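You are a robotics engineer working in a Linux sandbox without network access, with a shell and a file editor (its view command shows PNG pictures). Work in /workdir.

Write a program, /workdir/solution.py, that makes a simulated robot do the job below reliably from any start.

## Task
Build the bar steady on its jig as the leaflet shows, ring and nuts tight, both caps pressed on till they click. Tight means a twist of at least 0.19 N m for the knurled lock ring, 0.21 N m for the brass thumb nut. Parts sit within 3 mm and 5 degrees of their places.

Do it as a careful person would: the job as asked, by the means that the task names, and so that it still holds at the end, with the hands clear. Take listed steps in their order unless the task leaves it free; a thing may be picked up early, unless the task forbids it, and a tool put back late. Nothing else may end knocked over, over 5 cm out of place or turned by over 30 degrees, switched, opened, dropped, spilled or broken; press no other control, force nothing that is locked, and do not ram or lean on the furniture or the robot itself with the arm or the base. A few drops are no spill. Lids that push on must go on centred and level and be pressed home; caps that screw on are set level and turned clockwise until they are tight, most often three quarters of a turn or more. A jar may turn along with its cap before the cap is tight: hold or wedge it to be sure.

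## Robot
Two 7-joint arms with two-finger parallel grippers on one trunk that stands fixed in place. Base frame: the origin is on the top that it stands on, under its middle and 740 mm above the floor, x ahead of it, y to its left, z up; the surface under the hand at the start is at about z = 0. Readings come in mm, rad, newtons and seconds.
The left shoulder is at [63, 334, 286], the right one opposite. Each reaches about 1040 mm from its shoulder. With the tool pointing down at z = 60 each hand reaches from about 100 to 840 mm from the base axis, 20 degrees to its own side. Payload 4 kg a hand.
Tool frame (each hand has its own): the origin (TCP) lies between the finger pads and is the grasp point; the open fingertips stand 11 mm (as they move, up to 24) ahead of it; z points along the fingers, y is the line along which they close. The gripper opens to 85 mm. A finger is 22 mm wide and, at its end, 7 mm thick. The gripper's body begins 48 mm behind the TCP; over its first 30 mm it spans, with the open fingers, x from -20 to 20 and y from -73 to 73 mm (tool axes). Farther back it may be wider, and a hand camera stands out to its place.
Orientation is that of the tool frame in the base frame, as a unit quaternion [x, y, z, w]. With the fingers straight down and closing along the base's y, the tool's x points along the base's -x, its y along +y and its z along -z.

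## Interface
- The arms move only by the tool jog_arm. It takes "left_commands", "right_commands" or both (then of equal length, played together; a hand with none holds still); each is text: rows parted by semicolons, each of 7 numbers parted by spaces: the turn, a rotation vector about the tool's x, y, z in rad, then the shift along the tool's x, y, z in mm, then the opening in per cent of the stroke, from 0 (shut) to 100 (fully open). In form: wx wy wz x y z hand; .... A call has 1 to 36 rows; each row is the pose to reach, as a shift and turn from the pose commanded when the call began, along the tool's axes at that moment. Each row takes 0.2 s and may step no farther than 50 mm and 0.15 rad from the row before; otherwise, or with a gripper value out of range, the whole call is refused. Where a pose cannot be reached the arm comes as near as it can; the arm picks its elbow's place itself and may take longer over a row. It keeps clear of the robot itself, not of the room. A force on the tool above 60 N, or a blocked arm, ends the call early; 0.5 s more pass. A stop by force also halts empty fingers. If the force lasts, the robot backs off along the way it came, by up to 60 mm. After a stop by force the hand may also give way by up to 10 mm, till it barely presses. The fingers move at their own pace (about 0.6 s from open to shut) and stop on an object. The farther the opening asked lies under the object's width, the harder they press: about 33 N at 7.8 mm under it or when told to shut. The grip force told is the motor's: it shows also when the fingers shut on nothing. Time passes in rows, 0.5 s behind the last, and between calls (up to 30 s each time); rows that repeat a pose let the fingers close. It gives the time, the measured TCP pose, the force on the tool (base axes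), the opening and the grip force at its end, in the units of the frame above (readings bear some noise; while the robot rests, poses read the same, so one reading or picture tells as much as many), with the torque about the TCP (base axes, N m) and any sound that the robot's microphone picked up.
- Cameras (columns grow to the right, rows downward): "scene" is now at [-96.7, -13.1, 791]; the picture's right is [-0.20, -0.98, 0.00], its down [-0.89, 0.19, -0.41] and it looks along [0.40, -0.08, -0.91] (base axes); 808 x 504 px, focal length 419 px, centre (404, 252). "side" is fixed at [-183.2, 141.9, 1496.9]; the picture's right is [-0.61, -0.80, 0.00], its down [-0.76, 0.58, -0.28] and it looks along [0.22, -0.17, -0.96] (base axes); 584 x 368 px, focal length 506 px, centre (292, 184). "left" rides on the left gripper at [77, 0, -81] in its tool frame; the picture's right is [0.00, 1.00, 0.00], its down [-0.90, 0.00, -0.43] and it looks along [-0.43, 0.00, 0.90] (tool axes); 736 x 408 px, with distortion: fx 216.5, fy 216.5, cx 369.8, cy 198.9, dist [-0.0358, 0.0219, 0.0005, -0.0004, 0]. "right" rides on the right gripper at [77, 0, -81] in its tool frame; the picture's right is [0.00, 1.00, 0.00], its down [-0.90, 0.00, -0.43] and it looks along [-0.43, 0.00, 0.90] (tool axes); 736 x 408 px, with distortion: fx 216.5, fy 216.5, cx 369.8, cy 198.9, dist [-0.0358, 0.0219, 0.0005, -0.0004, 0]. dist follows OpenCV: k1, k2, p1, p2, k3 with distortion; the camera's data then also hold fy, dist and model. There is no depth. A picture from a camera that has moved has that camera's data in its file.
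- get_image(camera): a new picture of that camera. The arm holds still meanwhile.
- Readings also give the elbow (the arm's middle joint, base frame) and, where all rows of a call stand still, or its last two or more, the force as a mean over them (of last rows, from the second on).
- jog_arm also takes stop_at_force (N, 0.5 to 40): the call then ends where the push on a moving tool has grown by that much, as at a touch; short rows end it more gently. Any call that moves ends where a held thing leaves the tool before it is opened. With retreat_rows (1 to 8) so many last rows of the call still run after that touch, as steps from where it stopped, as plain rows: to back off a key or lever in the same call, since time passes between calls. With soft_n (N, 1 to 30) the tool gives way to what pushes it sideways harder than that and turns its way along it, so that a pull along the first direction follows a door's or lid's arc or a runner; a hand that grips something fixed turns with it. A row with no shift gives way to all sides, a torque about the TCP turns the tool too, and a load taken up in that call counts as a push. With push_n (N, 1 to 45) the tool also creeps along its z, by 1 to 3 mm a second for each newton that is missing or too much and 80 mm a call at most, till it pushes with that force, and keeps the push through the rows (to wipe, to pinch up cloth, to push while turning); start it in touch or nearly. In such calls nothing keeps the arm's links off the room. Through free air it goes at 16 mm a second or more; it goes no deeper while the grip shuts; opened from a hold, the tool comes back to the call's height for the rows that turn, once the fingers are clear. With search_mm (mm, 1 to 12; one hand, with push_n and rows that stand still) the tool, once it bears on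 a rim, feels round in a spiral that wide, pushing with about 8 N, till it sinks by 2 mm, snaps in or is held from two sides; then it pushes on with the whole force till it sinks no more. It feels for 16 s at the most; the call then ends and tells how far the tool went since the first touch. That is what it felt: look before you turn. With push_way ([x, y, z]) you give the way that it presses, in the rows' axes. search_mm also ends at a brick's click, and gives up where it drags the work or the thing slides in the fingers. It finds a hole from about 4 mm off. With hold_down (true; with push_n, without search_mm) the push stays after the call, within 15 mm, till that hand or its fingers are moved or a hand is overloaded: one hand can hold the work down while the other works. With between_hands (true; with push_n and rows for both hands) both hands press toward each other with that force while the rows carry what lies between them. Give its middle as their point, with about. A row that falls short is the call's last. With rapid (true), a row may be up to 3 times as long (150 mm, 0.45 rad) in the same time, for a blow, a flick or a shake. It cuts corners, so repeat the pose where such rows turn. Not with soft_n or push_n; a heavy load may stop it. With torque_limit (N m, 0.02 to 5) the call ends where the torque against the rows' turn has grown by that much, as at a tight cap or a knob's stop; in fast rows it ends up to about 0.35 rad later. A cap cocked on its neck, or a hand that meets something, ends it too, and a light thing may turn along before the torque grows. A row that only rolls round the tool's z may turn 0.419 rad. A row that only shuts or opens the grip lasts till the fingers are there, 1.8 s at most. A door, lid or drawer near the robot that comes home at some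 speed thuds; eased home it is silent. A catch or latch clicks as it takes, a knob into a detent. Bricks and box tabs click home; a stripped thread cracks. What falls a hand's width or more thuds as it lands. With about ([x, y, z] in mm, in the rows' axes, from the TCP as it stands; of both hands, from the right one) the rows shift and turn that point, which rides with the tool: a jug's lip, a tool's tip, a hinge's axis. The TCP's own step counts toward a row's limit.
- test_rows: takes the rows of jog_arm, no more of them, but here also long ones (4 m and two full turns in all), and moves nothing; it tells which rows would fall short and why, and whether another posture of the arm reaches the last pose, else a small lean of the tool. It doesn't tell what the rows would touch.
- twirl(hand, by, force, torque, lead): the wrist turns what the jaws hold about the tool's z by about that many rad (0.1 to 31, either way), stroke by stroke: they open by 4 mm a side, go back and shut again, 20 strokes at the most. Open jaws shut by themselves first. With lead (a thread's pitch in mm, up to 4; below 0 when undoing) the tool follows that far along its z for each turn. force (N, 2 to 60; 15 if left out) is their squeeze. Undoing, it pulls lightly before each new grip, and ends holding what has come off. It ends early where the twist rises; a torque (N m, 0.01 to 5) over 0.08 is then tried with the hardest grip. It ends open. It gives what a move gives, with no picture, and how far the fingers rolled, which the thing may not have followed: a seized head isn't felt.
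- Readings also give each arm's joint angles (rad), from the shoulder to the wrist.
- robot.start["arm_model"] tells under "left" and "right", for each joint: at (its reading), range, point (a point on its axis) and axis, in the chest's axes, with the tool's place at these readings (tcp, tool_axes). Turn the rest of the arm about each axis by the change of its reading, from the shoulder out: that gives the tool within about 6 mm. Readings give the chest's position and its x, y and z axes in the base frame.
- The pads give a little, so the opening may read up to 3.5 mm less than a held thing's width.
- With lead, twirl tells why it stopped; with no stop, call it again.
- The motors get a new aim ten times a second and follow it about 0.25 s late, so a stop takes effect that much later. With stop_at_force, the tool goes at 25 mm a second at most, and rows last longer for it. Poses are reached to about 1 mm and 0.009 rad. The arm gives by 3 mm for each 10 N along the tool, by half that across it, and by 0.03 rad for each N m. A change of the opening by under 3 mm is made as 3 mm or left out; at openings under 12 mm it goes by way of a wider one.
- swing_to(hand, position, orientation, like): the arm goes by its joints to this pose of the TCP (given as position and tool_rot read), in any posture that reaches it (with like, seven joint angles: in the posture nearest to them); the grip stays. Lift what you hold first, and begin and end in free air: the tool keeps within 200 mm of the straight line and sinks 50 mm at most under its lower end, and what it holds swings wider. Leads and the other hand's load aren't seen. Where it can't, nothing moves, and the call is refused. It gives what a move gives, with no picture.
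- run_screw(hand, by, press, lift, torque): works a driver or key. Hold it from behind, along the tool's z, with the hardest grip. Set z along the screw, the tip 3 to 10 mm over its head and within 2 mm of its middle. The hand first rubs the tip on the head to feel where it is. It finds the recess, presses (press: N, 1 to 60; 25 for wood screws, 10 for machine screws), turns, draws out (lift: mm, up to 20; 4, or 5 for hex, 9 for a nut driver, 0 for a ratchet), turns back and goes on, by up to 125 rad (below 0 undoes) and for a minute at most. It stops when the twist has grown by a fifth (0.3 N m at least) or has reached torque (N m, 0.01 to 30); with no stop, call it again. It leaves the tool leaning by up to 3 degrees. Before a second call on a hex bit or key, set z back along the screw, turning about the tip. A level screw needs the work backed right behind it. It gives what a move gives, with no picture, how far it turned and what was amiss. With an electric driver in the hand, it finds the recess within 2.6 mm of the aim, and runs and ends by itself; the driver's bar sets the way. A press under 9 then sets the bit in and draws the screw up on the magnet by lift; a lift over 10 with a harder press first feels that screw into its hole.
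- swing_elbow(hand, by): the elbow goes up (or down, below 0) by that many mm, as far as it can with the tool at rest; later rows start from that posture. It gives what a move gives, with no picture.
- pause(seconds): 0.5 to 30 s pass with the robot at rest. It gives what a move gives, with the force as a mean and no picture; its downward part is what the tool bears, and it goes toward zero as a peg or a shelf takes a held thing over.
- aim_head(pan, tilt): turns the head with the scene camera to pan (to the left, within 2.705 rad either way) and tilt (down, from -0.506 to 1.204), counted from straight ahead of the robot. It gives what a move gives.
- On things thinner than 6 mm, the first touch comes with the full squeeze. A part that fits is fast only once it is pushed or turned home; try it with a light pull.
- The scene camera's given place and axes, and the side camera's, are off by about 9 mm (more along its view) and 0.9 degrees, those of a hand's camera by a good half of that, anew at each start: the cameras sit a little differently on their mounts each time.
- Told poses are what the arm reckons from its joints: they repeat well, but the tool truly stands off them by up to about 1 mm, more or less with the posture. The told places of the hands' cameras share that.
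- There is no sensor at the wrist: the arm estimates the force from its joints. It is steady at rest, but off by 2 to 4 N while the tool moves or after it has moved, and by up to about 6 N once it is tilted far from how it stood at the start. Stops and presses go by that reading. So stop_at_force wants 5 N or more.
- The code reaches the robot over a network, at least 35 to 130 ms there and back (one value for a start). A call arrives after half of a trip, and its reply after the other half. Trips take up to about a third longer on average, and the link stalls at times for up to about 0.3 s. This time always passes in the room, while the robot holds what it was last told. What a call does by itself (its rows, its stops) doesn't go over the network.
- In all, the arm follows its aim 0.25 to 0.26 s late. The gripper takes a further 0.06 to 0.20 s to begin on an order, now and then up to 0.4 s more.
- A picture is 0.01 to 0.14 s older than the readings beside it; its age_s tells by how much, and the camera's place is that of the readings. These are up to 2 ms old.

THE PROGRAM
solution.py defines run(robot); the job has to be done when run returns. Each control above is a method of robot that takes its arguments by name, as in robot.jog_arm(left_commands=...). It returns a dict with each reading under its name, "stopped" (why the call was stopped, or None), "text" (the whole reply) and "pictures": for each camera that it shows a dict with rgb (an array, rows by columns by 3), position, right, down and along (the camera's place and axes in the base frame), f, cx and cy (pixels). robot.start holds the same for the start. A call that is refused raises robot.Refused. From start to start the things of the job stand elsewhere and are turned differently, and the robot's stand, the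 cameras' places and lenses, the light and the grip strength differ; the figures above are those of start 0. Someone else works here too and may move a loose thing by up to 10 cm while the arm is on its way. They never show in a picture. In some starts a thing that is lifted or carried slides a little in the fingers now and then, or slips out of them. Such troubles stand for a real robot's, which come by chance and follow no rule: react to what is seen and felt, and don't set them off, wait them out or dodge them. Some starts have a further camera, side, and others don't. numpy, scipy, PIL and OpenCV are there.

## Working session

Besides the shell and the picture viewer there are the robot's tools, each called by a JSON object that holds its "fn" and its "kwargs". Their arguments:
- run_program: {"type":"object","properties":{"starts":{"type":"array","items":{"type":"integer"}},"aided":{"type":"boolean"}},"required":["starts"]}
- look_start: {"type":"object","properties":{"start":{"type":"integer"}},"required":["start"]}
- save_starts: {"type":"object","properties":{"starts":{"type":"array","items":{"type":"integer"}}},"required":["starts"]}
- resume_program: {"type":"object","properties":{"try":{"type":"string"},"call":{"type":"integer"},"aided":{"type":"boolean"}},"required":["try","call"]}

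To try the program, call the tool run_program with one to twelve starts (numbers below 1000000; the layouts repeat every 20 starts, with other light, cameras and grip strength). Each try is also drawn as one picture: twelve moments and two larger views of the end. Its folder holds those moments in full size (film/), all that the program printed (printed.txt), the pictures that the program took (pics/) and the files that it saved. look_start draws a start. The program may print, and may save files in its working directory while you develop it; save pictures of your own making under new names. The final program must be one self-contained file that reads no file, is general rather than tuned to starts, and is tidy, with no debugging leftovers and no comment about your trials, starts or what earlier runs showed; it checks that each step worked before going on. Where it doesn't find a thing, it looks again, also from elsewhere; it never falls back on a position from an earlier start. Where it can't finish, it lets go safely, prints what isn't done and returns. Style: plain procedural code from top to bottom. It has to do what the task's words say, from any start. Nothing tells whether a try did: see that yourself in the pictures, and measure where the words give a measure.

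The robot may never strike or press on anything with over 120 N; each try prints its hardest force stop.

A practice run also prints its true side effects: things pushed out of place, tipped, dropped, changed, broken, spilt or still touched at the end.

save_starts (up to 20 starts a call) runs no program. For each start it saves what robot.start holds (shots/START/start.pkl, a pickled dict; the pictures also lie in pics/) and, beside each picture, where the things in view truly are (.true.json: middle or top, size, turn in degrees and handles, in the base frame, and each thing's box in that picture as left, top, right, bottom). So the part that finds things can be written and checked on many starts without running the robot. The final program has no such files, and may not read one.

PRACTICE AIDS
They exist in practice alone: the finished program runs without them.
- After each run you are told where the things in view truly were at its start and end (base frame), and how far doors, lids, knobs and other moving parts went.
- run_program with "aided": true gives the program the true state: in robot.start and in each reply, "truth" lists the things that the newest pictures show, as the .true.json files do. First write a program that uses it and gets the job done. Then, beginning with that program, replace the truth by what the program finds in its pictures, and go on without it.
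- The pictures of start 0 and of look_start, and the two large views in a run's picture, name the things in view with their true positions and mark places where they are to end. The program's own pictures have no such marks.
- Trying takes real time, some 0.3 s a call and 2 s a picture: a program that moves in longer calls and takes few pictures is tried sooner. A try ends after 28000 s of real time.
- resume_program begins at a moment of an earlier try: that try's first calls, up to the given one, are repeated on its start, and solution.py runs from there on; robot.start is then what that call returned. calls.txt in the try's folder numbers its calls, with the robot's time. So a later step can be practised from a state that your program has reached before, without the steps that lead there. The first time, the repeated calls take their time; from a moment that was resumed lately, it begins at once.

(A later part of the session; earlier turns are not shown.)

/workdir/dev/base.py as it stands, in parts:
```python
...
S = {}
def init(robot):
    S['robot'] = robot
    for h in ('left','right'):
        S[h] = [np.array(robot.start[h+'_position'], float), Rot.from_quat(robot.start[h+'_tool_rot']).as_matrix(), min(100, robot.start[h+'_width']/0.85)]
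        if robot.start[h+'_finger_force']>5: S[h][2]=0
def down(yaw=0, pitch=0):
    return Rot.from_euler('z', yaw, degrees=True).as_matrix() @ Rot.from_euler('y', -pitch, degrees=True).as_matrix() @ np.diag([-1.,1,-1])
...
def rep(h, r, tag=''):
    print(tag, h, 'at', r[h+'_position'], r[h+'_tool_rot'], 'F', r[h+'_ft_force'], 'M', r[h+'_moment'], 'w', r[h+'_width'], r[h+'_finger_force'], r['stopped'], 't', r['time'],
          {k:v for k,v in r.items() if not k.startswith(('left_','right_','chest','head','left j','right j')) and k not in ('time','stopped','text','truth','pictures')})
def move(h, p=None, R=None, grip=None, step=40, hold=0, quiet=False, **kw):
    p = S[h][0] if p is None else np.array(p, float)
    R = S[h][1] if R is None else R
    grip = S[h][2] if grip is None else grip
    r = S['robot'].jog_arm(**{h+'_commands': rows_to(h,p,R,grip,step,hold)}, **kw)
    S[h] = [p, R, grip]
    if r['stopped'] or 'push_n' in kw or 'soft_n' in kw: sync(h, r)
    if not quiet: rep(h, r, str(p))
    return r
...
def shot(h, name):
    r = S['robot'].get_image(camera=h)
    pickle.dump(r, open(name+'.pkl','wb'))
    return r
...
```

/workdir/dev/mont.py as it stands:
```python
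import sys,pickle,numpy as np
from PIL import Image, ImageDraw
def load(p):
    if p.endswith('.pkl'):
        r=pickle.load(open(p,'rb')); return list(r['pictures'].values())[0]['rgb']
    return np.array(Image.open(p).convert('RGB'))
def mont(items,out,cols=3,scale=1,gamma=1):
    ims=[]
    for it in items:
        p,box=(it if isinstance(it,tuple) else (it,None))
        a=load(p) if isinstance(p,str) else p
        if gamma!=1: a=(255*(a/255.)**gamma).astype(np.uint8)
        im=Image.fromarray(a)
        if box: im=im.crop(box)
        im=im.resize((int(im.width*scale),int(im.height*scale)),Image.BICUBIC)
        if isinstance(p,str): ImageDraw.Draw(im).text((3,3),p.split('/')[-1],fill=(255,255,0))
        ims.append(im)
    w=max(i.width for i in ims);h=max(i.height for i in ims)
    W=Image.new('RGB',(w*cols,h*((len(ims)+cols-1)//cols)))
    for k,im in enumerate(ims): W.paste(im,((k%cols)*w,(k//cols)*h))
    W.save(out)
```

View /workdir/tmp/a.png

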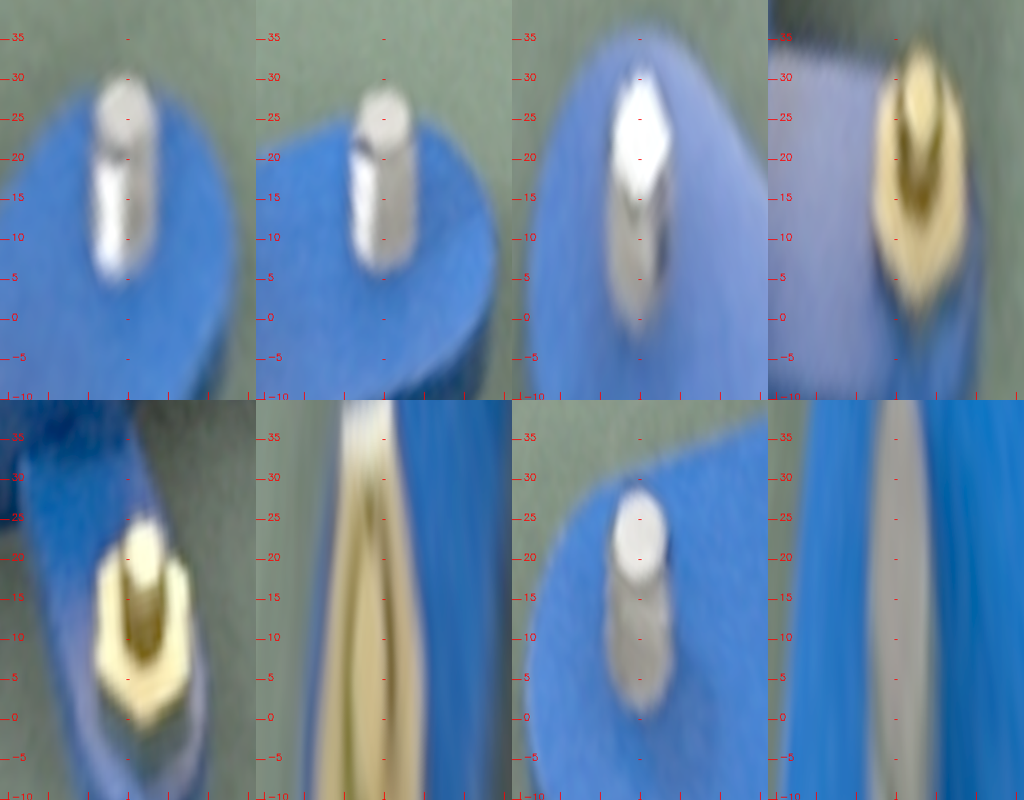

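```bash
cd /workdir
python3 - <<'E'
s=open('/workdir/dev/base.py').read()
s=s.replace("if r['stopped'] or 'push_n' in kw","if r['stopped'] or any('out of reach' in k for k in r) or 'push_n' in kw")
open('/workdir/dev/base.py','w').write(s)
E
cat > dev/e3.py <<'E'
def run(robot):
    init(robot)
    move('left',[400,60,250],down(90))
    move('left',[400,60,250],down(180))
    move('left',[400,60,250],down(180,50)); shot('left','mastA')
    move('left',[400,60,250],down(180,0))
    move('right',[330,-300,250],down(90))
    move('right',[330,-300,200],down(90,55)); shot('right','handA')
    move('left',[330,0,180],down(180,0)); shot('right','handB')
    move('left',[330,0,180],down(90,0)); shot('right','handC')
    move('left',[330,0,180],down(0,0),grip=30,hold=3); shot('right','handD')
    move('left',[400,300,250],down(90,0),grip=100)
    move('right',[150,-80,250],down(90,0))
    move('right',[300,-200,200],down(140,60)); shot('right','mastB')
    move('right',[400,-400,250],down(90,0))
    move('left',[400,120,100],down(90,0))
    for g in (100,75,55,35,15,0):
        move('left',[400,120,45],grip=g,hold=4); shot('left','open%d'%g)
        r=move('left',[400,120,0],step=3,stop_at_force=6)
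        r=robot.pause(seconds=0.5); rep('left',r,'rest')
        move('left',[400,120,45])
    move('left',[400,120,200],grip=100)
    r=robot.aim_head(pan=0.5,tilt=1.204); print(r.keys()); shot('scene','s1')
    r=robot.aim_head(pan=-0.9,tilt=1.204); shot('scene','s2')
E
cat dev/base.py dev/e3.py > solution.py
```

```text
(no output)
```

{"fn": "run_program", "kwargs": {"starts": [0]}}

```text
start 0: the program ran to its end; ended at 81 s after 55 calls; force stops 0; side effects: none; picture: runs/004_start0/film.png
truly, at the start (base frame, mm): bronze sleeve middle [120.0, 193.0, 35.0], turned 140.0 degrees; blue steady housing middle [389.0, 260.0, 25.0], turned 105.0 degrees; ball bearing middle [118.0, 29.0, 6.0], turned -149.0 degrees; ball bearing middle [29.0, 85.0, 6.0], turned -5.0 degrees; black spacer ring middle [308.0, 93.0, 6.0], turned 25.0 degrees; short link middle [238.0, -361.0, 19.0], turned 14.0 degrees; short link middle [251.0, -416.0, 19.0], turned 14.0 degrees; short link middle [265.0, -471.0, 19.0], turned 14.0 degrees; knurled lock ring middle [125.0, -147.0, 9.0], turned 95.0 degrees; brass thumb nut middle [308.0, -290.0, 8.0], turned -162.0 degrees; brass thumb nut middle [162.0, -251.0, 8.0], turned -123.0 degrees; brass thumb nut middle [466.0, -473.0, 8.0], turned 2.0 degrees; yellow dust cap middle [524.0, -431.0, 10.0], turned 34.0 degrees; red grease cap middle [454.0, -34.0, 8.0], turned -36.0 degrees; leaflet middle [589.0, -91.0, 133.0], turned -88.0 degrees; rusty tack plate middle [450.0, -980.0, 225.0], turned 0.0 degrees
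truly, at the end (base frame, mm): bronze sleeve middle [120.0, 193.0, 35.0], turned 140.0 degrees; blue steady housing middle [389.0, 260.0, 25.0], turned 105.0 degrees; ball bearing middle [118.0, 29.0, 6.0], turned -149.0 degrees; ball bearing middle [29.0, 85.0, 6.0], turned -5.0 degrees; black spacer ring middle [308.0, 93.0, 6.0], turned 25.0 degrees; short link middle [238.0, -361.0, 19.0], turned 14.0 degrees; short link middle [251.0, -416.0, 19.0], turned 14.0 degrees; short link middle [265.0, -471.0, 19.0], turned 14.0 degrees; knurled lock ring middle [125.0, -147.0, 9.0], turned 95.0 degrees; brass thumb nut middle [308.0, -290.0, 8.0], turned -162.0 degrees; brass thumb nut middle [162.0, -251.0, 8.0], turned -123.0 degrees; brass thumb nut middle [466.0, -473.0, 8.0], turned 2.0 degrees; yellow dust cap middle [524.0, -431.0, 10.0], turned 34.0 degrees; red grease cap middle [454.0, -34.0, 8.0], turned -36.0 degrees; wooden link rest middle [251.0, -416.0, 8.0], turned 14.0 degrees; leaflet middle [589.0, -91.0, 133.0], turned -88.0 degrees
0.7, 0.0, 1.0] M [-0.15, -0.05, 0.06] w 29.9 0.1 None t 62.6 {}
[400. 120.  45.] left at [401.1, 120.3, 44.8] [-0.706, 0.708, -0.001, -0.001] F [1.6, 1.9, -0.9] M [-0.36, 0.17, 0.1] w 29.9 0.0 None t 63.3 {}
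[400. 120.  45.] left at [399.7, 120.4, 44.8] [-0.706, 0.708, -0.001, -0.001] F [2.1, 2.0, 0.1] M [-0.34, 0.3, 0.01] w 12.7 0.1 None t 65.3 {}
[400. 120.   0.] left at [400.5, 119.9, 24.2] [-0.706, 0.708, -0.001, -0.001] F [0.8, 1.4, -0.1] M [-0.32, 0.08, 0.0] w 12.7 0.2 stopped in row 10 (left hand): the force on the tool changed by as much as was asked; the commanded pose now lies on the row's line, as far along as the tool got t 68.0 {'stopped in row 10 (left hand)': "the force on the tool changed by as much as was asked; the commanded pose now lies on the row's line, as far along as the tool got"}
rest left at [400.6, 120.0, 24.3] [-0.706, 0.708, -0.001, -0.001] F [0.9, 1.5, -0.5] M [-0.31, 0.05, 0.02] w 12.7 0.1 None t 69.1 {}
[400. 120.  45.] left at [399.5, 120.3, 45.2] [-0.706, 0.708, -0.001, 0.0] F [1.0, 0.1, -1.1] M [-0.11, 0.04, 0.01] w 12.7 0.0 None t 69.8 {}
[400. 120.  45.] left at [399.6, 120.3, 44.9] [-0.706, 0.708, -0.001, 0.0] F [1.1, 0.0, -1.0] M [-0.09, 0.06, 0.01] w 0.0 26.7 None t 71.6 {}
[400. 120.   0.] left at [399.9, 120.0, 23.8] [-0.706, 0.708, -0.001, -0.001] F [1.2, -0.2, 0.9] M [-0.01, 0.08, 0.14] w 0.0 26.8 stopped in row 9 (left hand): the force on the tool changed by as much as was asked; the commanded pose now lies on the row's line, as far along as the tool got t 74.2 {'stopped in row 9 (left hand)': "the force on the tool changed by as much as was asked; the commanded pose now lies on the row's line, as far along as the tool got"}
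rest left at [399.9, 120.0, 23.8] [-0.706, 0.708, -0.001, 0.0] F [1.3, -0.3, 0.5] M [-0.02, 0.07, 0.14] w 0.0 26.7 None t 75.3 {}
[400. 120.  45.] left at [399.9, 120.0, 45.0] [-0.706, 0.708, -0.002, -0.001] F [0.9, 2.6, -0.7] M [-0.36, 0.0, 0.02] w 0.0 26.8 None t 76.0 {}
[400. 120. 200.] left at [399.6, 120.0, 200.4] [-0.707, 0.708, -0.003, 0.001] F [-0.4, 2.8, 0.4] M [-0.41, -0.11, 0.04] w 85.3 0.0 None t 77.4 {}
dict_keys(['stopped', 'text', 'time', 'left_position', 'left_tool_rot', 'left_ft_force', 'left_moment', 'left_width', 'left_finger_force', 'left_joint angles', 'left_elbow', 'right_position', 'right_tool_rot', 'right_ft_force', 'right_moment', 'right_width', 'right_finger_force', 'right_joint angles', 'right_elbow', 'chest position', 'chest axes', 'head pan, tilt', 'pictures'])
```

```bash
cd /workdir; grep -E "^rest|reach" runs/004_start0/printed.txt | cut -c1-260; python3 -c "
import sys; sys.path.insert(0,'dev')
from mont import *
d='runs/004_start0/'
mont([d+n+'.pkl' for n in ['mastA','mastB','handA','handB','handC','handD']],'tmp/a.png',2,1,0.8)
"
```

```text
rest left at [399.7, 119.7, 10.8] [-0.706, 0.708, 0.0, 0.0] F [1.2, 1.5, -0.3] M [-0.24, 0.18, 0.12] w 85.3 0.6 None t 43.0 {}
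rest left at [400.6, 120.6, 17.9] [-0.707, 0.708, -0.001, 0.0] F [-0.4, 1.2, 1.0] M [-0.23, -0.16, 0.0] w 64.0 0.7 None t 49.9 {}
rest left at [400.1, 119.3, 21.4] [-0.707, 0.708, -0.002, 0.001] F [-0.5, 1.0, 2.2] M [-0.2, -0.24, 0.09] w 46.8 0.4 None t 56.2 {}
rest left at [399.4, 120.1, 23.5] [-0.706, 0.708, 0.001, -0.001] F [0.7, 0.0, 1.0] M [-0.15, -0.05, 0.06] w 29.9 0.1 None t 62.6 {}
rest left at [400.6, 120.0, 24.3] [-0.706, 0.708, -0.001, -0.001] F [0.9, 1.5, -0.5] M [-0.31, 0.05, 0.02] w 12.7 0.1 None t 69.1 {}
rest left at [399.9, 120.0, 23.8] [-0.706, 0.708, -0.001, 0.0] F [1.3, -0.3, 0.5] M [-0.02, 0.07, 0.14] w 0.0 26.7 None t 75.3 {}
```

View /workdir/tmp/a.png

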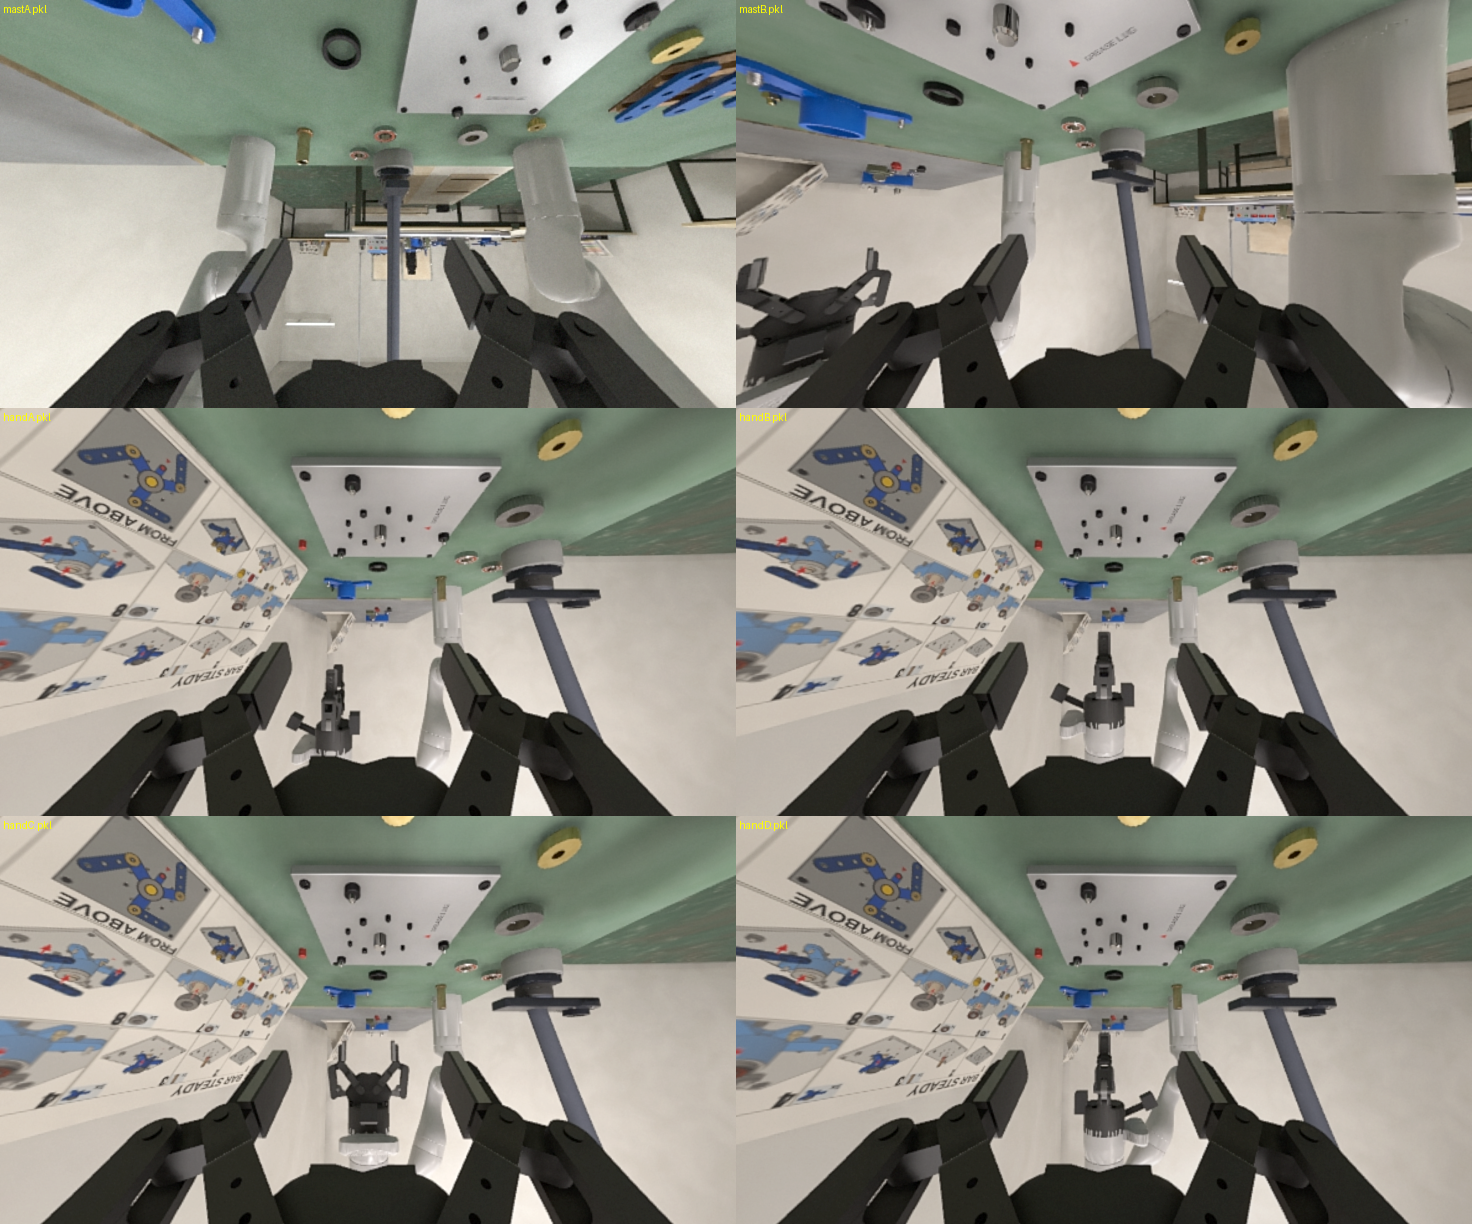

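```bash
cd /workdir
cat > dev/e4.py <<'E'
def run(robot):
    init(robot)
    def err(r,tag):
        R=Rot.from_quat(r['left_tool_rot']).as_matrix()
        e=np.array(r['left_position'])-S['left'][0]
        print(tag,S['left'][0],'err',e,'rot mrad',1000*Rot.from_matrix(R@S['left'][1].T).as_rotvec(),'F',r['left_ft_force'],r['left_joint angles'],r['time'])
        return e
    err(move('left',[311,-104,200],down(60),quiet=True),'go')
    err(move('left',[311,-104,130],quiet=True),'down')
    err(robot.pause(seconds=1),'pause')
    for k in range(5): err(move('left',S['left'][0]+[0,0,-3],quiet=True),'dz3')
    for k in range(6): err(move('left',S['left'][0]+[0.3,0,0],quiet=True),'dx.3')
    for k in range(6): err(move('left',S['left'][0]+[0,-0.3,0],quiet=True),'dy.3')
    for k in range(3): err(move('left',quiet=True),'stay')
    for k in range(3): err(move('left',S['left'][0]+[0,0,-10],step=2,quiet=True),'dz10 slow')
    for t in ([311,-104,110],[330,-104,100],[311,-80,120]):
        t=np.array(t,float)
        r=move('left',t,quiet=True)
        for k in range(4):
            e=np.array(r['left_position'])-t; print('   off',e)
            r=move('left',S['left'][0]-e,quiet=True)
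E
cat dev/base.py dev/e4.py > solution.py
```

```text
(no output)
```

{"fn": "run_program", "kwargs": {"starts": [0]}}

```text
start 0: the program ran to its end; ended at 37 s after 41 calls; force stops 0; side effects: none; picture: runs/005_start0/film.png
truly, at the start (base frame, mm): bronze sleeve middle [120.0, 193.0, 35.0], turned 140.0 degrees; blue steady housing middle [389.0, 260.0, 25.0], turned 105.0 degrees; ball bearing middle [118.0, 29.0, 6.0], turned -149.0 degrees; ball bearing middle [29.0, 85.0, 6.0], turned -5.0 degrees; black spacer ring middle [308.0, 93.0, 6.0], turned 25.0 degrees; short link middle [238.0, -361.0, 19.0], turned 14.0 degrees; short link middle [251.0, -416.0, 19.0], turned 14.0 degrees; short link middle [265.0, -471.0, 19.0], turned 14.0 degrees; knurled lock ring middle [125.0, -147.0, 9.0], turned 95.0 degrees; brass thumb nut middle [308.0, -290.0, 8.0], turned -162.0 degrees; brass thumb nut middle [162.0, -251.0, 8.0], turned -123.0 degrees; brass thumb nut middle [466.0, -473.0, 8.0], turned 2.0 degrees; yellow dust cap middle [524.0, -431.0, 10.0], turned 34.0 degrees; red grease cap middle [454.0, -34.0, 8.0], turned -36.0 degrees; leaflet middle [589.0, -91.0, 133.0], turned -88.0 degrees; rusty tack plate middle [450.0, -980.0, 225.0], turned 0.0 degrees
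truly, at the end (base frame, mm): bronze sleeve middle [120.0, 193.0, 35.0], turned 140.0 degrees; blue steady housing middle [389.0, 260.0, 25.0], turned 105.0 degrees; ball bearing middle [118.0, 29.0, 6.0], turned -149.0 degrees; ball bearing middle [29.0, 85.0, 6.0], turned -5.0 degrees; black spacer ring middle [308.0, 93.0, 6.0], turned 25.0 degrees; short link middle [238.0, -361.0, 19.0], turned 14.0 degrees; short link middle [251.0, -416.0, 19.0], turned 14.0 degrees; short link middle [265.0, -471.0, 19.0], turned 14.0 degrees; knurled lock ring middle [125.0, -147.0, 9.0], turned 95.0 degrees; brass thumb nut middle [308.0, -290.0, 8.0], turned -162.0 degrees; brass thumb nut middle [162.0, -251.0, 8.0], turned -123.0 degrees; brass thumb nut middle [466.0, -473.0, 8.0], turned 2.0 degrees; yellow dust cap middle [524.0, -431.0, 10.0], turned 34.0 degrees; red grease cap middle [454.0, -34.0, 8.0], turned -36.0 degrees; leaflet middle [589.0, -91.0, 133.0], turned -88.0 degrees; wooden link rest middle [251.0, -416.0, 8.0], turned 14.0 degrees
3  0.03] F [0.9, -1.0, 0.0] [0.991, 0.658, -0.086, 1.585, 0.07, 0.901, 0.993] 11.9
dx.3 [ 312.5 -104.   115. ] err [-0.7 -0.5 -0.1] rot mrad [ 1.   -1.73  0.03] F [0.9, -1.0, 0.1] [0.991, 0.658, -0.086, 1.585, 0.07, 0.901, 0.993] 12.7
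dx.3 [ 312.8 -104.   115. ] err [ 0.1 -0.9 -0.2] rot mrad [ 1.   -1.73  0.03] F [0.3, -0.4, 1.9] [0.99, 0.66, -0.086, 1.583, 0.07, 0.902, 0.995] 13.4
dy.3 [ 312.8 -104.3  115. ] err [-0.1 -0.5 -0.2] rot mrad [ 1.   -1.73  0.03] F [0.3, -0.3, 1.9] [0.99, 0.66, -0.086, 1.583, 0.07, 0.902, 0.995] 14.2
dy.3 [ 312.8 -104.6  115. ] err [-0.  -0.2 -0.1] rot mrad [ 1.   -1.73  0.03] F [0.3, -0.2, 1.9] [0.99, 0.66, -0.086, 1.583, 0.07, 0.902, 0.995] 15.0
dy.3 [ 312.8 -104.9  115. ] err [-0.3 -0.9 -0.1] rot mrad [ 1.   -1.73  0.03] F [0.2, -1.2, 0.8] [0.991, 0.66, -0.086, 1.58, 0.07, 0.904, 0.993] 15.8
dy.3 [ 312.8 -105.2  115. ] err [-0.3 -0.5 -0.1] rot mrad [ 1.   -1.73  0.03] F [0.2, -1.2, 0.8] [0.991, 0.66, -0.086, 1.58, 0.07, 0.904, 0.993] 16.6
dy.3 [ 312.8 -105.5  115. ] err [-0.2 -0.2 -0.1] rot mrad [ 1.   -1.73  0.03] F [0.1, -1.2, 0.7] [0.991, 0.66, -0.086, 1.58, 0.07, 0.904, 0.993] 17.3
dy.3 [ 312.8 -105.8  115. ] err [-0.4 -0.9 -0.2] rot mrad [ 1.   -1.73  0.03] F [0.0, -2.1, 1.0] [0.993, 0.661, -0.086, 1.576, 0.07, 0.906, 0.993] 18.1
stay [ 312.8 -105.8  115. ] err [-0.3 -0.8 -0.3] rot mrad [ 1.   -1.73  0.03] F [0.0, -2.0, 1.1] [0.993, 0.661, -0.086, 1.578, 0.07, 0.906, 0.993] 18.9
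stay [ 312.8 -105.8  115. ] err [-0.3 -0.8 -0.2] rot mrad [ 1.   -1.73  0.03] F [0.0, -2.0, 1.0] [0.993, 0.661, -0.086, 1.578, 0.07, 0.906, 0.993] 19.7
stay [ 312.8 -105.8  115. ] err [-0.3 -0.8 -0.2] rot mrad [ 1.   -1.73  0.03] F [0.0, -2.0, 1.1] [0.993, 0.661, -0.086, 1.578, 0.07, 0.906, 0.993] 20.5
dz10 slow [ 312.8 -105.8  105. ] err [-0.4 -0.3 -0.4] rot mrad [ 1.   -1.73  0.03] F [1.6, 0.8, -1.3] [0.991, 0.677, -0.086, 1.588, 0.072, 0.88, 0.991] 22.0
dz10 slow [ 312.8 -105.8   95. ] err [-0.5 -0.6 -0.3] rot mrad [ 1.   -1.73  0.03] F [1.4, 2.5, 0.2] [0.991, 0.693, -0.086, 1.597, 0.075, 0.855, 0.988] 23.6
dz10 slow [ 312.8 -105.8   85. ] err [-0.5 -0.6 -0.3] rot mrad [ 1.   -1.73  0.03] F [1.2, 0.8, -1.1] [0.991, 0.707, -0.086, 1.606, 0.077, 0.833, 0.986] 25.2
   off [-0.3 -0.7  0.1]
   off [-0.2  0.3 -0.2]
   off [-0.3  0.2 -0.1]
   off [-0.3  0.2 -0.2]
   off [-0.2 -0.6 -0.4]
   off [ 0.  -0.2  0.5]
   off [-0.2 -0.1 -0.6]
   off [-0.1  0.9  0.5]
   off [-0.5  0.  -0.1]
   off [-0.2 -0.4 -0.3]
   off [-0.2 -0.3 -0.4]
   off [0.2 0.4 0.8]
```

```bash
cd /workdir; cat $(ls -d runs/* | tail -1)/printed.txt | cut -c1-190
```

```text
go [ 311. -104.  200.] err [ 0.2  0.1 -0.1] rot mrad [-3.73  2.46  1.76] F [0.9, 1.2, 1.0] [0.967, 0.55, -0.12, 1.473, 0.066, 1.122, 0.995] 2.3
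down [ 311. -104.  130.] err [ 0.4  0.2 -0.8] rot mrad [0.   0.   0.03] F [0.0, 2.0, 1.8] [0.99, 0.635, -0.086, 1.573, 0.063, 0.937, 0.998] 3.3
pause [ 311. -104.  130.] err [-0.2  0.2  0.1] rot mrad [ 1.   -1.73  0.03] F [-1.1, 0.4, 0.8] [0.993, 0.634, -0.086, 1.573, 0.065, 0.937, 0.997] 4.9
dz3 [ 311. -104.  127.] err [-0.5  0.5 -0.2] rot mrad [ 1.   -1.73  0.03] F [0.4, 0.9, 1.5] [0.993, 0.639, -0.086, 1.576, 0.066, 0.93, 0.995] 5.7
dz3 [ 311. -104.  124.] err [-0.2  0.2 -0.3] rot mrad [ 1.   -1.73  0.03] F [0.3, 1.5, 1.1] [0.993, 0.644, -0.086, 1.58, 0.066, 0.922, 0.995] 6.4
dz3 [ 311. -104.  121.] err [-0.2 -0.2 -0.6] rot mrad [ 1.   -1.73  0.03] F [-0.4, 0.1, 1.4] [0.993, 0.648, -0.086, 1.583, 0.068, 0.913, 0.993] 7.2
dz3 [ 311. -104.  118.] err [ 0.1 -0.4 -0.1] rot mrad [ 1.   -1.73  0.03] F [1.5, 0.4, 0.8] [0.993, 0.653, -0.086, 1.585, 0.068, 0.908, 0.993] 8.0
dz3 [ 311. -104.  115.] err [-0.1 -0.3  0.1] rot mrad [ 1.   -1.73  0.03] F [0.0, -1.2, 0.9] [0.993, 0.656, -0.086, 1.587, 0.068, 0.901, 0.993] 8.8
dx.3 [ 311.3 -104.   115. ] err [-0.5 -0.1 -0.2] rot mrad [ 1.   -1.73  0.03] F [0.1, -1.2, 1.0] [0.993, 0.656, -0.086, 1.588, 0.068, 0.901, 0.993] 9.6
dx.3 [ 311.6 -104.   115. ] err [-0.8 -0.2  0. ] rot mrad [ 1.   -1.73  0.03] F [0.0, -1.2, 1.0] [0.993, 0.656, -0.086, 1.588, 0.068, 0.901, 0.993] 10.4
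dx.3 [ 311.9 -104.   115. ] err [-0.  -0.5 -0.1] rot mrad [ 1.   -1.73  0.03] F [0.9, -0.9, 0.1] [0.991, 0.658, -0.086, 1.585, 0.068, 0.901, 0.993] 11.1
dx.3 [ 312.2 -104.   115. ] err [-0.4 -0.5 -0.2] rot mrad [ 1.   -1.73  0.03] F [0.9, -1.0, 0.0] [0.991, 0.658, -0.086, 1.585, 0.07, 0.901, 0.993] 11.9
dx.3 [ 312.5 -104.   115. ] err [-0.7 -0.5 -0.1] rot mrad [ 1.   -1.73  0.03] F [0.9, -1.0, 0.1] [0.991, 0.658, -0.086, 1.585, 0.07, 0.901, 0.993] 12.7
dx.3 [ 312.8 -104.   115. ] err [ 0.1 -0.9 -0.2] rot mrad [ 1.   -1.73  0.03] F [0.3, -0.4, 1.9] [0.99, 0.66, -0.086, 1.583, 0.07, 0.902, 0.995] 13.4
dy.3 [ 312.8 -104.3  115. ] err [-0.1 -0.5 -0.2] rot mrad [ 1.   -1.73  0.03] F [0.3, -0.3, 1.9] [0.99, 0.66, -0.086, 1.583, 0.07, 0.902, 0.995] 14.2
dy.3 [ 312.8 -104.6  115. ] err [-0.  -0.2 -0.1] rot mrad [ 1.   -1.73  0.03] F [0.3, -0.2, 1.9] [0.99, 0.66, -0.086, 1.583, 0.07, 0.902, 0.995] 15.0
dy.3 [ 312.8 -104.9  115. ] err [-0.3 -0.9 -0.1] rot mrad [ 1.   -1.73  0.03] F [0.2, -1.2, 0.8] [0.991, 0.66, -0.086, 1.58, 0.07, 0.904, 0.993] 15.8
dy.3 [ 312.8 -105.2  115. ] err [-0.3 -0.5 -0.1] rot mrad [ 1.   -1.73  0.03] F [0.2, -1.2, 0.8] [0.991, 0.66, -0.086, 1.58, 0.07, 0.904, 0.993] 16.6
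dy.3 [ 312.8 -105.5  115. ] err [-0.2 -0.2 -0.1] rot mrad [ 1.   -1.73  0.03] F [0.1, -1.2, 0.7] [0.991, 0.66, -0.086, 1.58, 0.07, 0.904, 0.993] 17.3
dy.3 [ 312.8 -105.8  115. ] err [-0.4 -0.9 -0.2] rot mrad [ 1.   -1.73  0.03] F [0.0, -2.1, 1.0] [0.993, 0.661, -0.086, 1.576, 0.07, 0.906, 0.993] 18.1
stay [ 312.8 -105.8  115. ] err [-0.3 -0.8 -0.3] rot mrad [ 1.   -1.73  0.03] F [0.0, -2.0, 1.1] [0.993, 0.661, -0.086, 1.578, 0.07, 0.906, 0.993] 18.9
stay [ 312.8 -105.8  115. ] err [-0.3 -0.8 -0.2] rot mrad [ 1.   -1.73  0.03] F [0.0, -2.0, 1.0] [0.993, 0.661, -0.086, 1.578, 0.07, 0.906, 0.993] 19.7
stay [ 312.8 -105.8  115. ] err [-0.3 -0.8 -0.2] rot mrad [ 1.   -1.73  0.03] F [0.0, -2.0, 1.1] [0.993, 0.661, -0.086, 1.578, 0.07, 0.906, 0.993] 20.5
dz10 slow [ 312.8 -105.8  105. ] err [-0.4 -0.3 -0.4] rot mrad [ 1.   -1.73  0.03] F [1.6, 0.8, -1.3] [0.991, 0.677, -0.086, 1.588, 0.072, 0.88, 0.991] 22.0
dz10 slow [ 312.8 -105.8   95. ] err [-0.5 -0.6 -0.3] rot mrad [ 1.   -1.73  0.03] F [1.4, 2.5, 0.2] [0.991, 0.693, -0.086, 1.597, 0.075, 0.855, 0.988] 23.6
dz10 slow [ 312.8 -105.8   85. ] err [-0.5 -0.6 -0.3] rot mrad [ 1.   -1.73  0.03] F [1.2, 0.8, -1.1] [0.991, 0.707, -0.086, 1.606, 0.077, 0.833, 0.986] 25.2
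   off [-0.3 -0.7  0.1]
   off [-0.2  0.3 -0.2]
   off [-0.3  0.2 -0.1]
   off [-0.3  0.2 -0.2]
   off [-0.2 -0.6 -0.4]
   off [ 0.  -0.2  0.5]
   off [-0.2 -0.1 -0.6]
   off [-0.1  0.9  0.5]
   off [-0.5  0.  -0.1]
   off [-0.2 -0.4 -0.3]
   off [-0.2 -0.3 -0.4]
   off [0.2 0.4 0.8]
```

```bash
cd /workdir
cat >> dev/base.py <<'E'
def tip(w): return 24.4-57.15+np.sqrt(57.15**2-(w/2-5.5)**2)
def truth(r,*names):
    for t in r.get('truth',[]):
        if any(n in t['name'] for n in names): print('   truth',t['name'],t['centre'],t['yaw'],t['tilt'],t['foot_top_z'])
def rep(h, r, tag=''):
    print(tag, h[0], r[h+'_position'], 'F', r[h+'_ft_force'], 'M', r[h+'_moment'], 'w', r[h+'_width'], r[h+'_finger_force'], 't', r['time'],
          {k[:60]:(v[:200] if isinstance(v,str) else v) for k,v in r.items() if not k.startswith(('left_','right_','chest','head','left j','right j')) and k not in ('time','stopped','text','truth','pictures')})
def grab(h,x,y,zt,w,yaw,pitch=0,safe=200):
    R=down(yaw,pitch); p=np.array([x,y,zt])-R[:,2]*tip(w)
    move(h,[*(p-R[:,2]*60)[:2],safe],R,grip=min(100,(w+20)/.85),quiet=True)
    move(h,p-R[:,2]*60,quiet=True)
    move(h,p,step=15,quiet=True)
    move(h,grip=0,hold=3)
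    move(h,p+[0,0,30],step=10,quiet=True)
    move(h,[*p[:2],safe])
    return p[2]
def push(h,n,search=None,rows=5,**kw):
    if search: kw['search_mm']=search
    return move(h,hold=rows-1,push_n=n,**kw)
def release(h,w,safe=200):
    move(h,grip=min(100,(w+10)/.85),hold=2)
    move(h,S[h][0]+[0,0,30],step=10,quiet=True)
    return move(h,[*S[h][0][:2],safe],quiet=True)
J=np.array([310.9,-104.4])
E
cat > dev/e5.py <<'E'
def run(robot):
    init(robot)
    move('left',[400,300,280],down(30),quiet=True)
    move('left',[330,560,300],down(60),quiet=True)
    move('right',[400,-300,280],down(90),quiet=True)
    move('right',[300,0,250],down(114),quiet=True)
    z=grab('right',119.5,193.3,45,25,114)
    move('right',[300,0,200],quiet=True)
    move('right',[*J,34+z+6],hold=1); shot('right','sl_hover')
    r=move('right',[*J,12+z-2],step=4,stop_at_force=6)
    r=push('right',10,4)
    r=release('right',25); r=shot('right','sl_done'); truth(r,'sleeve')
    move('right',[400,-300,280],down(90),quiet=True)
    move('right',[350,-560,300],down(90),quiet=True)
    move('left',[400,263,250],down(15+180),quiet=True)
    z=grab('left',400,263.6,28,58.5,195)
    shot('left','h_held')
    move('left',[*J,200],down(195-15-180+0.1+360-360+0) if False else down(195),quiet=True)
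    move('left',[*J,200],down(100),quiet=True)
    move('left',[*J,200],down(0.1),quiet=True)
    move('left',[*J,82+z+6],hold=1); shot('left','h_hover')
    r=move('left',[*J,12+z-2],step=4,stop_at_force=6)
    r=push('left',10,4)
    r=release('left',58.5); r=shot('left','h_done'); truth(r,'sleeve','housing')
    move('left',[200,0,200],down(90),quiet=True)
    move('left',[200,0,200],down(180),quiet=True)
    z=grab('left',117.8,29,6,47,200)
    move('left',[*J,200],down(180),quiet=True)
    move('left',[*J,82+z+5],hold=1); r=shot('left','b_hover'); truth(r,'bearing')
    r=move('left',[*J,62-5+z],step=3,stop_at_force=6)
    shot('left','b_1')
    r=push('left',8,3)
    r=shot('left','b_2'); truth(r,'bearing','sleeve','housing')
    r=release('left',47); r=shot('left','b_done'); truth(r,'bearing','sleeve','housing')
E
cat dev/base.py dev/e5.py > solution.py
```

```text
(no output)
```

{"fn": "run_program", "kwargs": {"starts": [0], "aided": true}}

```text
start 0: the program ran to its end; ended at 132 s after 59 calls; force stops 0; side effects: none; picture: runs/006_start0/film.png
truly, at the start (base frame, mm): bronze sleeve middle [120.0, 193.0, 35.0], turned 140.0 degrees; blue steady housing middle [389.0, 260.0, 25.0], turned 105.0 degrees; ball bearing middle [118.0, 29.0, 6.0], turned -149.0 degrees; ball bearing middle [29.0, 85.0, 6.0], turned -5.0 degrees; black spacer ring middle [308.0, 93.0, 6.0], turned 25.0 degrees; short link middle [238.0, -361.0, 19.0], turned 14.0 degrees; short link middle [251.0, -416.0, 19.0], turned 14.0 degrees; short link middle [265.0, -471.0, 19.0], turned 14.0 degrees; knurled lock ring middle [125.0, -147.0, 9.0], turned 95.0 degrees; brass thumb nut middle [308.0, -290.0, 8.0], turned -162.0 degrees; brass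 thumb nut middle [162.0, -251.0, 8.0], turned -123.0 degrees; brass thumb nut middle [466.0, -473.0, 8.0], turned 2.0 degrees; yellow dust cap middle [524.0, -431.0, 10.0], turned 34.0 degrees; red grease cap middle [454.0, -34.0, 8.0], turned -36.0 degrees; leaflet middle [589.0, -91.0, 133.0], turned -88.0 degrees; rusty tack plate middle [450.0, -980.0, 225.0], turned 0.0 degrees
truly, at the end (base frame, mm): bronze sleeve middle [312.0, -105.0, 47.0], turned 143.0 degrees; blue steady housing middle [325.0, -105.0, 37.0], turned -90.0 degrees; ball bearing middle [312.0, -105.0, 26.0], turned -165.0 degrees; ball bearing middle [29.0, 85.0, 6.0], turned -5.0 degrees; black spacer ring middle [308.0, 93.0, 6.0], turned 25.0 degrees; short link middle [238.0, -361.0, 19.0], turned 14.0 degrees; short link middle [251.0, -416.0, 19.0], turned 14.0 degrees; short link middle [265.0, -471.0, 19.0], turned 14.0 degrees; knurled lock ring middle [125.0, -147.0, 9.0], turned 95.0 degrees; brass thumb nut middle [308.0, -290.0, 8.0], turned -162.0 degrees; brass thumb nut middle [162.0, -251.0, 8.0], turned -123.0 degrees; brass thumb nut middle [466.0, -473.0, 8.0], turned 2.0 degrees; yellow dust cap middle [524.0, -431.0, 10.0], turned 34.0 degrees; red grease cap middle [454.0, -34.0, 8.0], turned -36.0 degrees; leaflet middle [589.0, -91.0, 133.0], turned -88.0 degrees; wooden link rest middle [251.0, -416.0, 8.0], turned 14.0 degrees
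263.7, 47.9] F [1.6, 0.7, 0.8] M [0.13, 0.21, 0.04] w 58.0 32.4 t 62.0 {}
[400.  263.6 200. ] l [400.1, 263.9, 201.4] F [0.6, 0.8, -2.6] M [-0.14, 0.01, 0.01] w 58.0 33.2 t 64.7 {}
[ 310.9  -104.4   135.23] l [313.2, -104.4, 135.8] F [1.2, 0.6, -2.2] M [-0.19, -0.01, 0.02] w 58.0 32.9 t 74.7 {}
[ 310.9  -104.4    57.23] l [312.6, -104.5, 60.9] F [2.6, 1.3, -0.4] M [-0.08, 0.21, 0.04] w 58.0 33.3 t 79.6 {'stopped in row 20 (left hand)': "the force on the tool changed by as much as was asked; the commanded pose now lies on the row's line, as far along as the tool got"}
[ 312.6 -104.5   60.9] l [312.2, -104.3, 59.7] F [2.0, 0.2, -1.2] M [-0.21, 0.06, 0.0] w 58.0 32.3 t 86.2 {'the left tool went since the first touch': [-0.2, 0.7, -0.8], 'stopped in row 5 (left hand)': 'it sank and bears again, or is held from two sides; the commanded pose is now the measured one'}
[ 312.2 -104.3   59.7] l [312.3, -104.2, 59.7] F [1.6, 1.3, 1.1] M [-0.16, 0.09, 0.02] w 68.4 0.0 t 87.7 {}
   truth bronze sleeve [312.0, -105.0, 47.0] 140.0 0 [12.0, 82.0]
   truth blue steady housing [325.0, -105.0, 37.0] -90.0 0 [12.0, 62.0]
[117.8   29.    27.49] l [117.2, 29.2, 28.6] F [1.0, 0.5, -0.6] M [-0.15, 0.08, 0.08] w 46.8 32.1 t 101.9 {}
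[117.8  29.  200. ] l [118.0, 29.2, 201.4] F [0.8, 1.0, -0.6] M [-0.24, 0.05, -0.01] w 46.8 32.4 t 104.4 {}
[ 310.9  -104.4   114.49] l [311.1, -104.1, 114.3] F [0.0, 0.4, -1.5] M [-0.1, -0.12, 0.11] w 46.8 32.1 t 107.7 {}
   truth ball bearing [312.0, -105.0, 92.0] -169.0 0 [86.0, 98.0]
   truth ball bearing [29.0, 85.0, 6.0] -5.0 0 [0.0, 12.0]
[ 310.9  -104.4    84.49] l [311.0, -104.4, 84.2] F [-1.8, 0.9, 2.2] M [-0.26, -0.32, 0.0] w 46.8 32.5 t 110.4 {}
[ 310.9  -104.4    84.49] l [311.9, -104.3, 83.3] F [1.1, -1.7, 5.4] M [0.18, -0.17, -0.11] w 46.8 32.9 t 127.6 {'the left tool went since the first touch': [0.6, 0.3, 0.1]}
   truth bronze sleeve [312.0, -105.0, 47.0] 143.0 1 [12.0, 82.0]
   truth blue steady housing [325.0, -105.0, 37.0] -90.0 0 [12.0, 62.0]
   truth ball bearing [313.0, -105.0, 61.0] -165.0 0 [55.0, 67.0]
   truth ball bearing [29.0, 85.0, 6.0] -5.0 0 [0.0, 12.0]
[ 311.9 -104.3   83.3] l [311.4, -103.9, 83.2] F [0.5, -1.2, 0.4] M [0.1, 0.01, -0.06] w 56.7 0.0 t 129.5 {}
   truth bronze sleeve [312.0, -105.0, 47.0] 143.0 0 [12.0, 82.0]
   truth blue steady housing [325.0, -105.0, 37.0] -90.0 0 [12.0, 62.0]
   truth ball bearing [312.0, -105.0, 26.0] -165.0 0 [20.0, 32.0]
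   truth ball bearing [29.0, 85.0, 6.0] -5.0 0 [0.0, 12.0]
```

```bash
cd /workdir; cat $(ls -d runs/* | tail -1)/printed.txt | cut -c1-420 | head -22
```

```text
[119.5  193.3   68.97] r [120.2, 193.4, 68.8] F [0.3, -0.9, 0.9] M [-0.13, -0.12, -0.03] w 24.4 33.2 t 18.0 {}
[119.5 193.3 200. ] r [119.3, 192.7, 199.4] F [-1.4, -1.1, -2.3] M [0.19, -0.13, 0.04] w 24.4 32.4 t 20.4 {}
[ 310.9  -104.4   108.97] r [310.7, -104.9, 108.7] F [-1.3, -0.9, 0.1] M [-0.19, -0.19, -0.04] w 24.4 32.6 t 23.9 {}
[ 310.9  -104.4    78.97] r [311.7, -104.6, 81.0] F [-0.7, -0.3, 1.2] M [0.04, -0.12, -0.16] w 24.4 32.4 t 26.4 {'stopped in row 8 (right hand)': "the force on the tool changed by as much as was asked; the commanded pose now lies on the row's line, as far along as the tool got"}
[ 311.7 -104.6   81. ] r [312.1, -104.3, 80.0] F [-1.7, 0.0, 5.9] M [0.01, -0.1, -0.03] w 24.4 33.1 t 43.6 {'the right tool went since the first touch': [0.6, 0.2, -0.9]}
[ 312.1 -104.3   80. ] r [311.9, -104.5, 80.0] F [-1.0, -0.5, 1.3] M [-0.04, -0.14, -0.07] w 34.8 0.1 t 45.4 {}
   truth bronze sleeve [312.0, -105.0, 47.0] 140.0 0 [12.0, 82.0]
[400.   263.6   47.23] l [401.0, 263.7, 47.9] F [1.6, 0.7, 0.8] M [0.13, 0.21, 0.04] w 58.0 32.4 t 62.0 {}
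[400.  263.6 200. ] l [400.1, 263.9, 201.4] F [0.6, 0.8, -2.6] M [-0.14, 0.01, 0.01] w 58.0 33.2 t 64.7 {}
[ 310.9  -104.4   135.23] l [313.2, -104.4, 135.8] F [1.2, 0.6, -2.2] M [-0.19, -0.01, 0.02] w 58.0 32.9 t 74.7 {}
[ 310.9  -104.4    57.23] l [312.6, -104.5, 60.9] F [2.6, 1.3, -0.4] M [-0.08, 0.21, 0.04] w 58.0 33.3 t 79.6 {'stopped in row 20 (left hand)': "the force on the tool changed by as much as was asked; the commanded pose now lies on the row's line, as far along as the tool got"}
[ 312.6 -104.5   60.9] l [312.2, -104.3, 59.7] F [2.0, 0.2, -1.2] M [-0.21, 0.06, 0.0] w 58.0 32.3 t 86.2 {'the left tool went since the first touch': [-0.2, 0.7, -0.8], 'stopped in row 5 (left hand)': 'it sank and bears again, or is held from two sides; the commanded pose is now the measured one'}
[ 312.2 -104.3   59.7] l [312.3, -104.2, 59.7] F [1.6, 1.3, 1.1] M [-0.16, 0.09, 0.02] w 68.4 0.0 t 87.7 {}
   truth bronze sleeve [312.0, -105.0, 47.0] 140.0 0 [12.0, 82.0]
   truth blue steady housing [325.0, -105.0, 37.0] -90.0 0 [12.0, 62.0]
[117.8   29.    27.49] l [117.2, 29.2, 28.6] F [1.0, 0.5, -0.6] M [-0.15, 0.08, 0.08] w 46.8 32.1 t 101.9 {}
[117.8  29.  200. ] l [118.0, 29.2, 201.4] F [0.8, 1.0, -0.6] M [-0.24, 0.05, -0.01] w 46.8 32.4 t 104.4 {}
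[ 310.9  -104.4   114.49] l [311.1, -104.1, 114.3] F [0.0, 0.4, -1.5] M [-0.1, -0.12, 0.11] w 46.8 32.1 t 107.7 {}
   truth ball bearing [312.0, -105.0, 92.0] -169.0 0 [86.0, 98.0]
   truth ball bearing [29.0, 85.0, 6.0] -5.0 0 [0.0, 12.0]
[ 310.9  -104.4    84.49] l [311.0, -104.4, 84.2] F [-1.8, 0.9, 2.2] M [-0.26, -0.32, 0.0] w 46.8 32.5 t 110.4 {}
[ 310.9  -104.4    84.49] l [311.9, -104.3, 83.3] F [1.1, -1.7, 5.4] M [0.18, -0.17, -0.11] w 46.8 32.9 t 127.6 {'the left tool went since the first touch': [0.6, 0.3, 0.1]}
```

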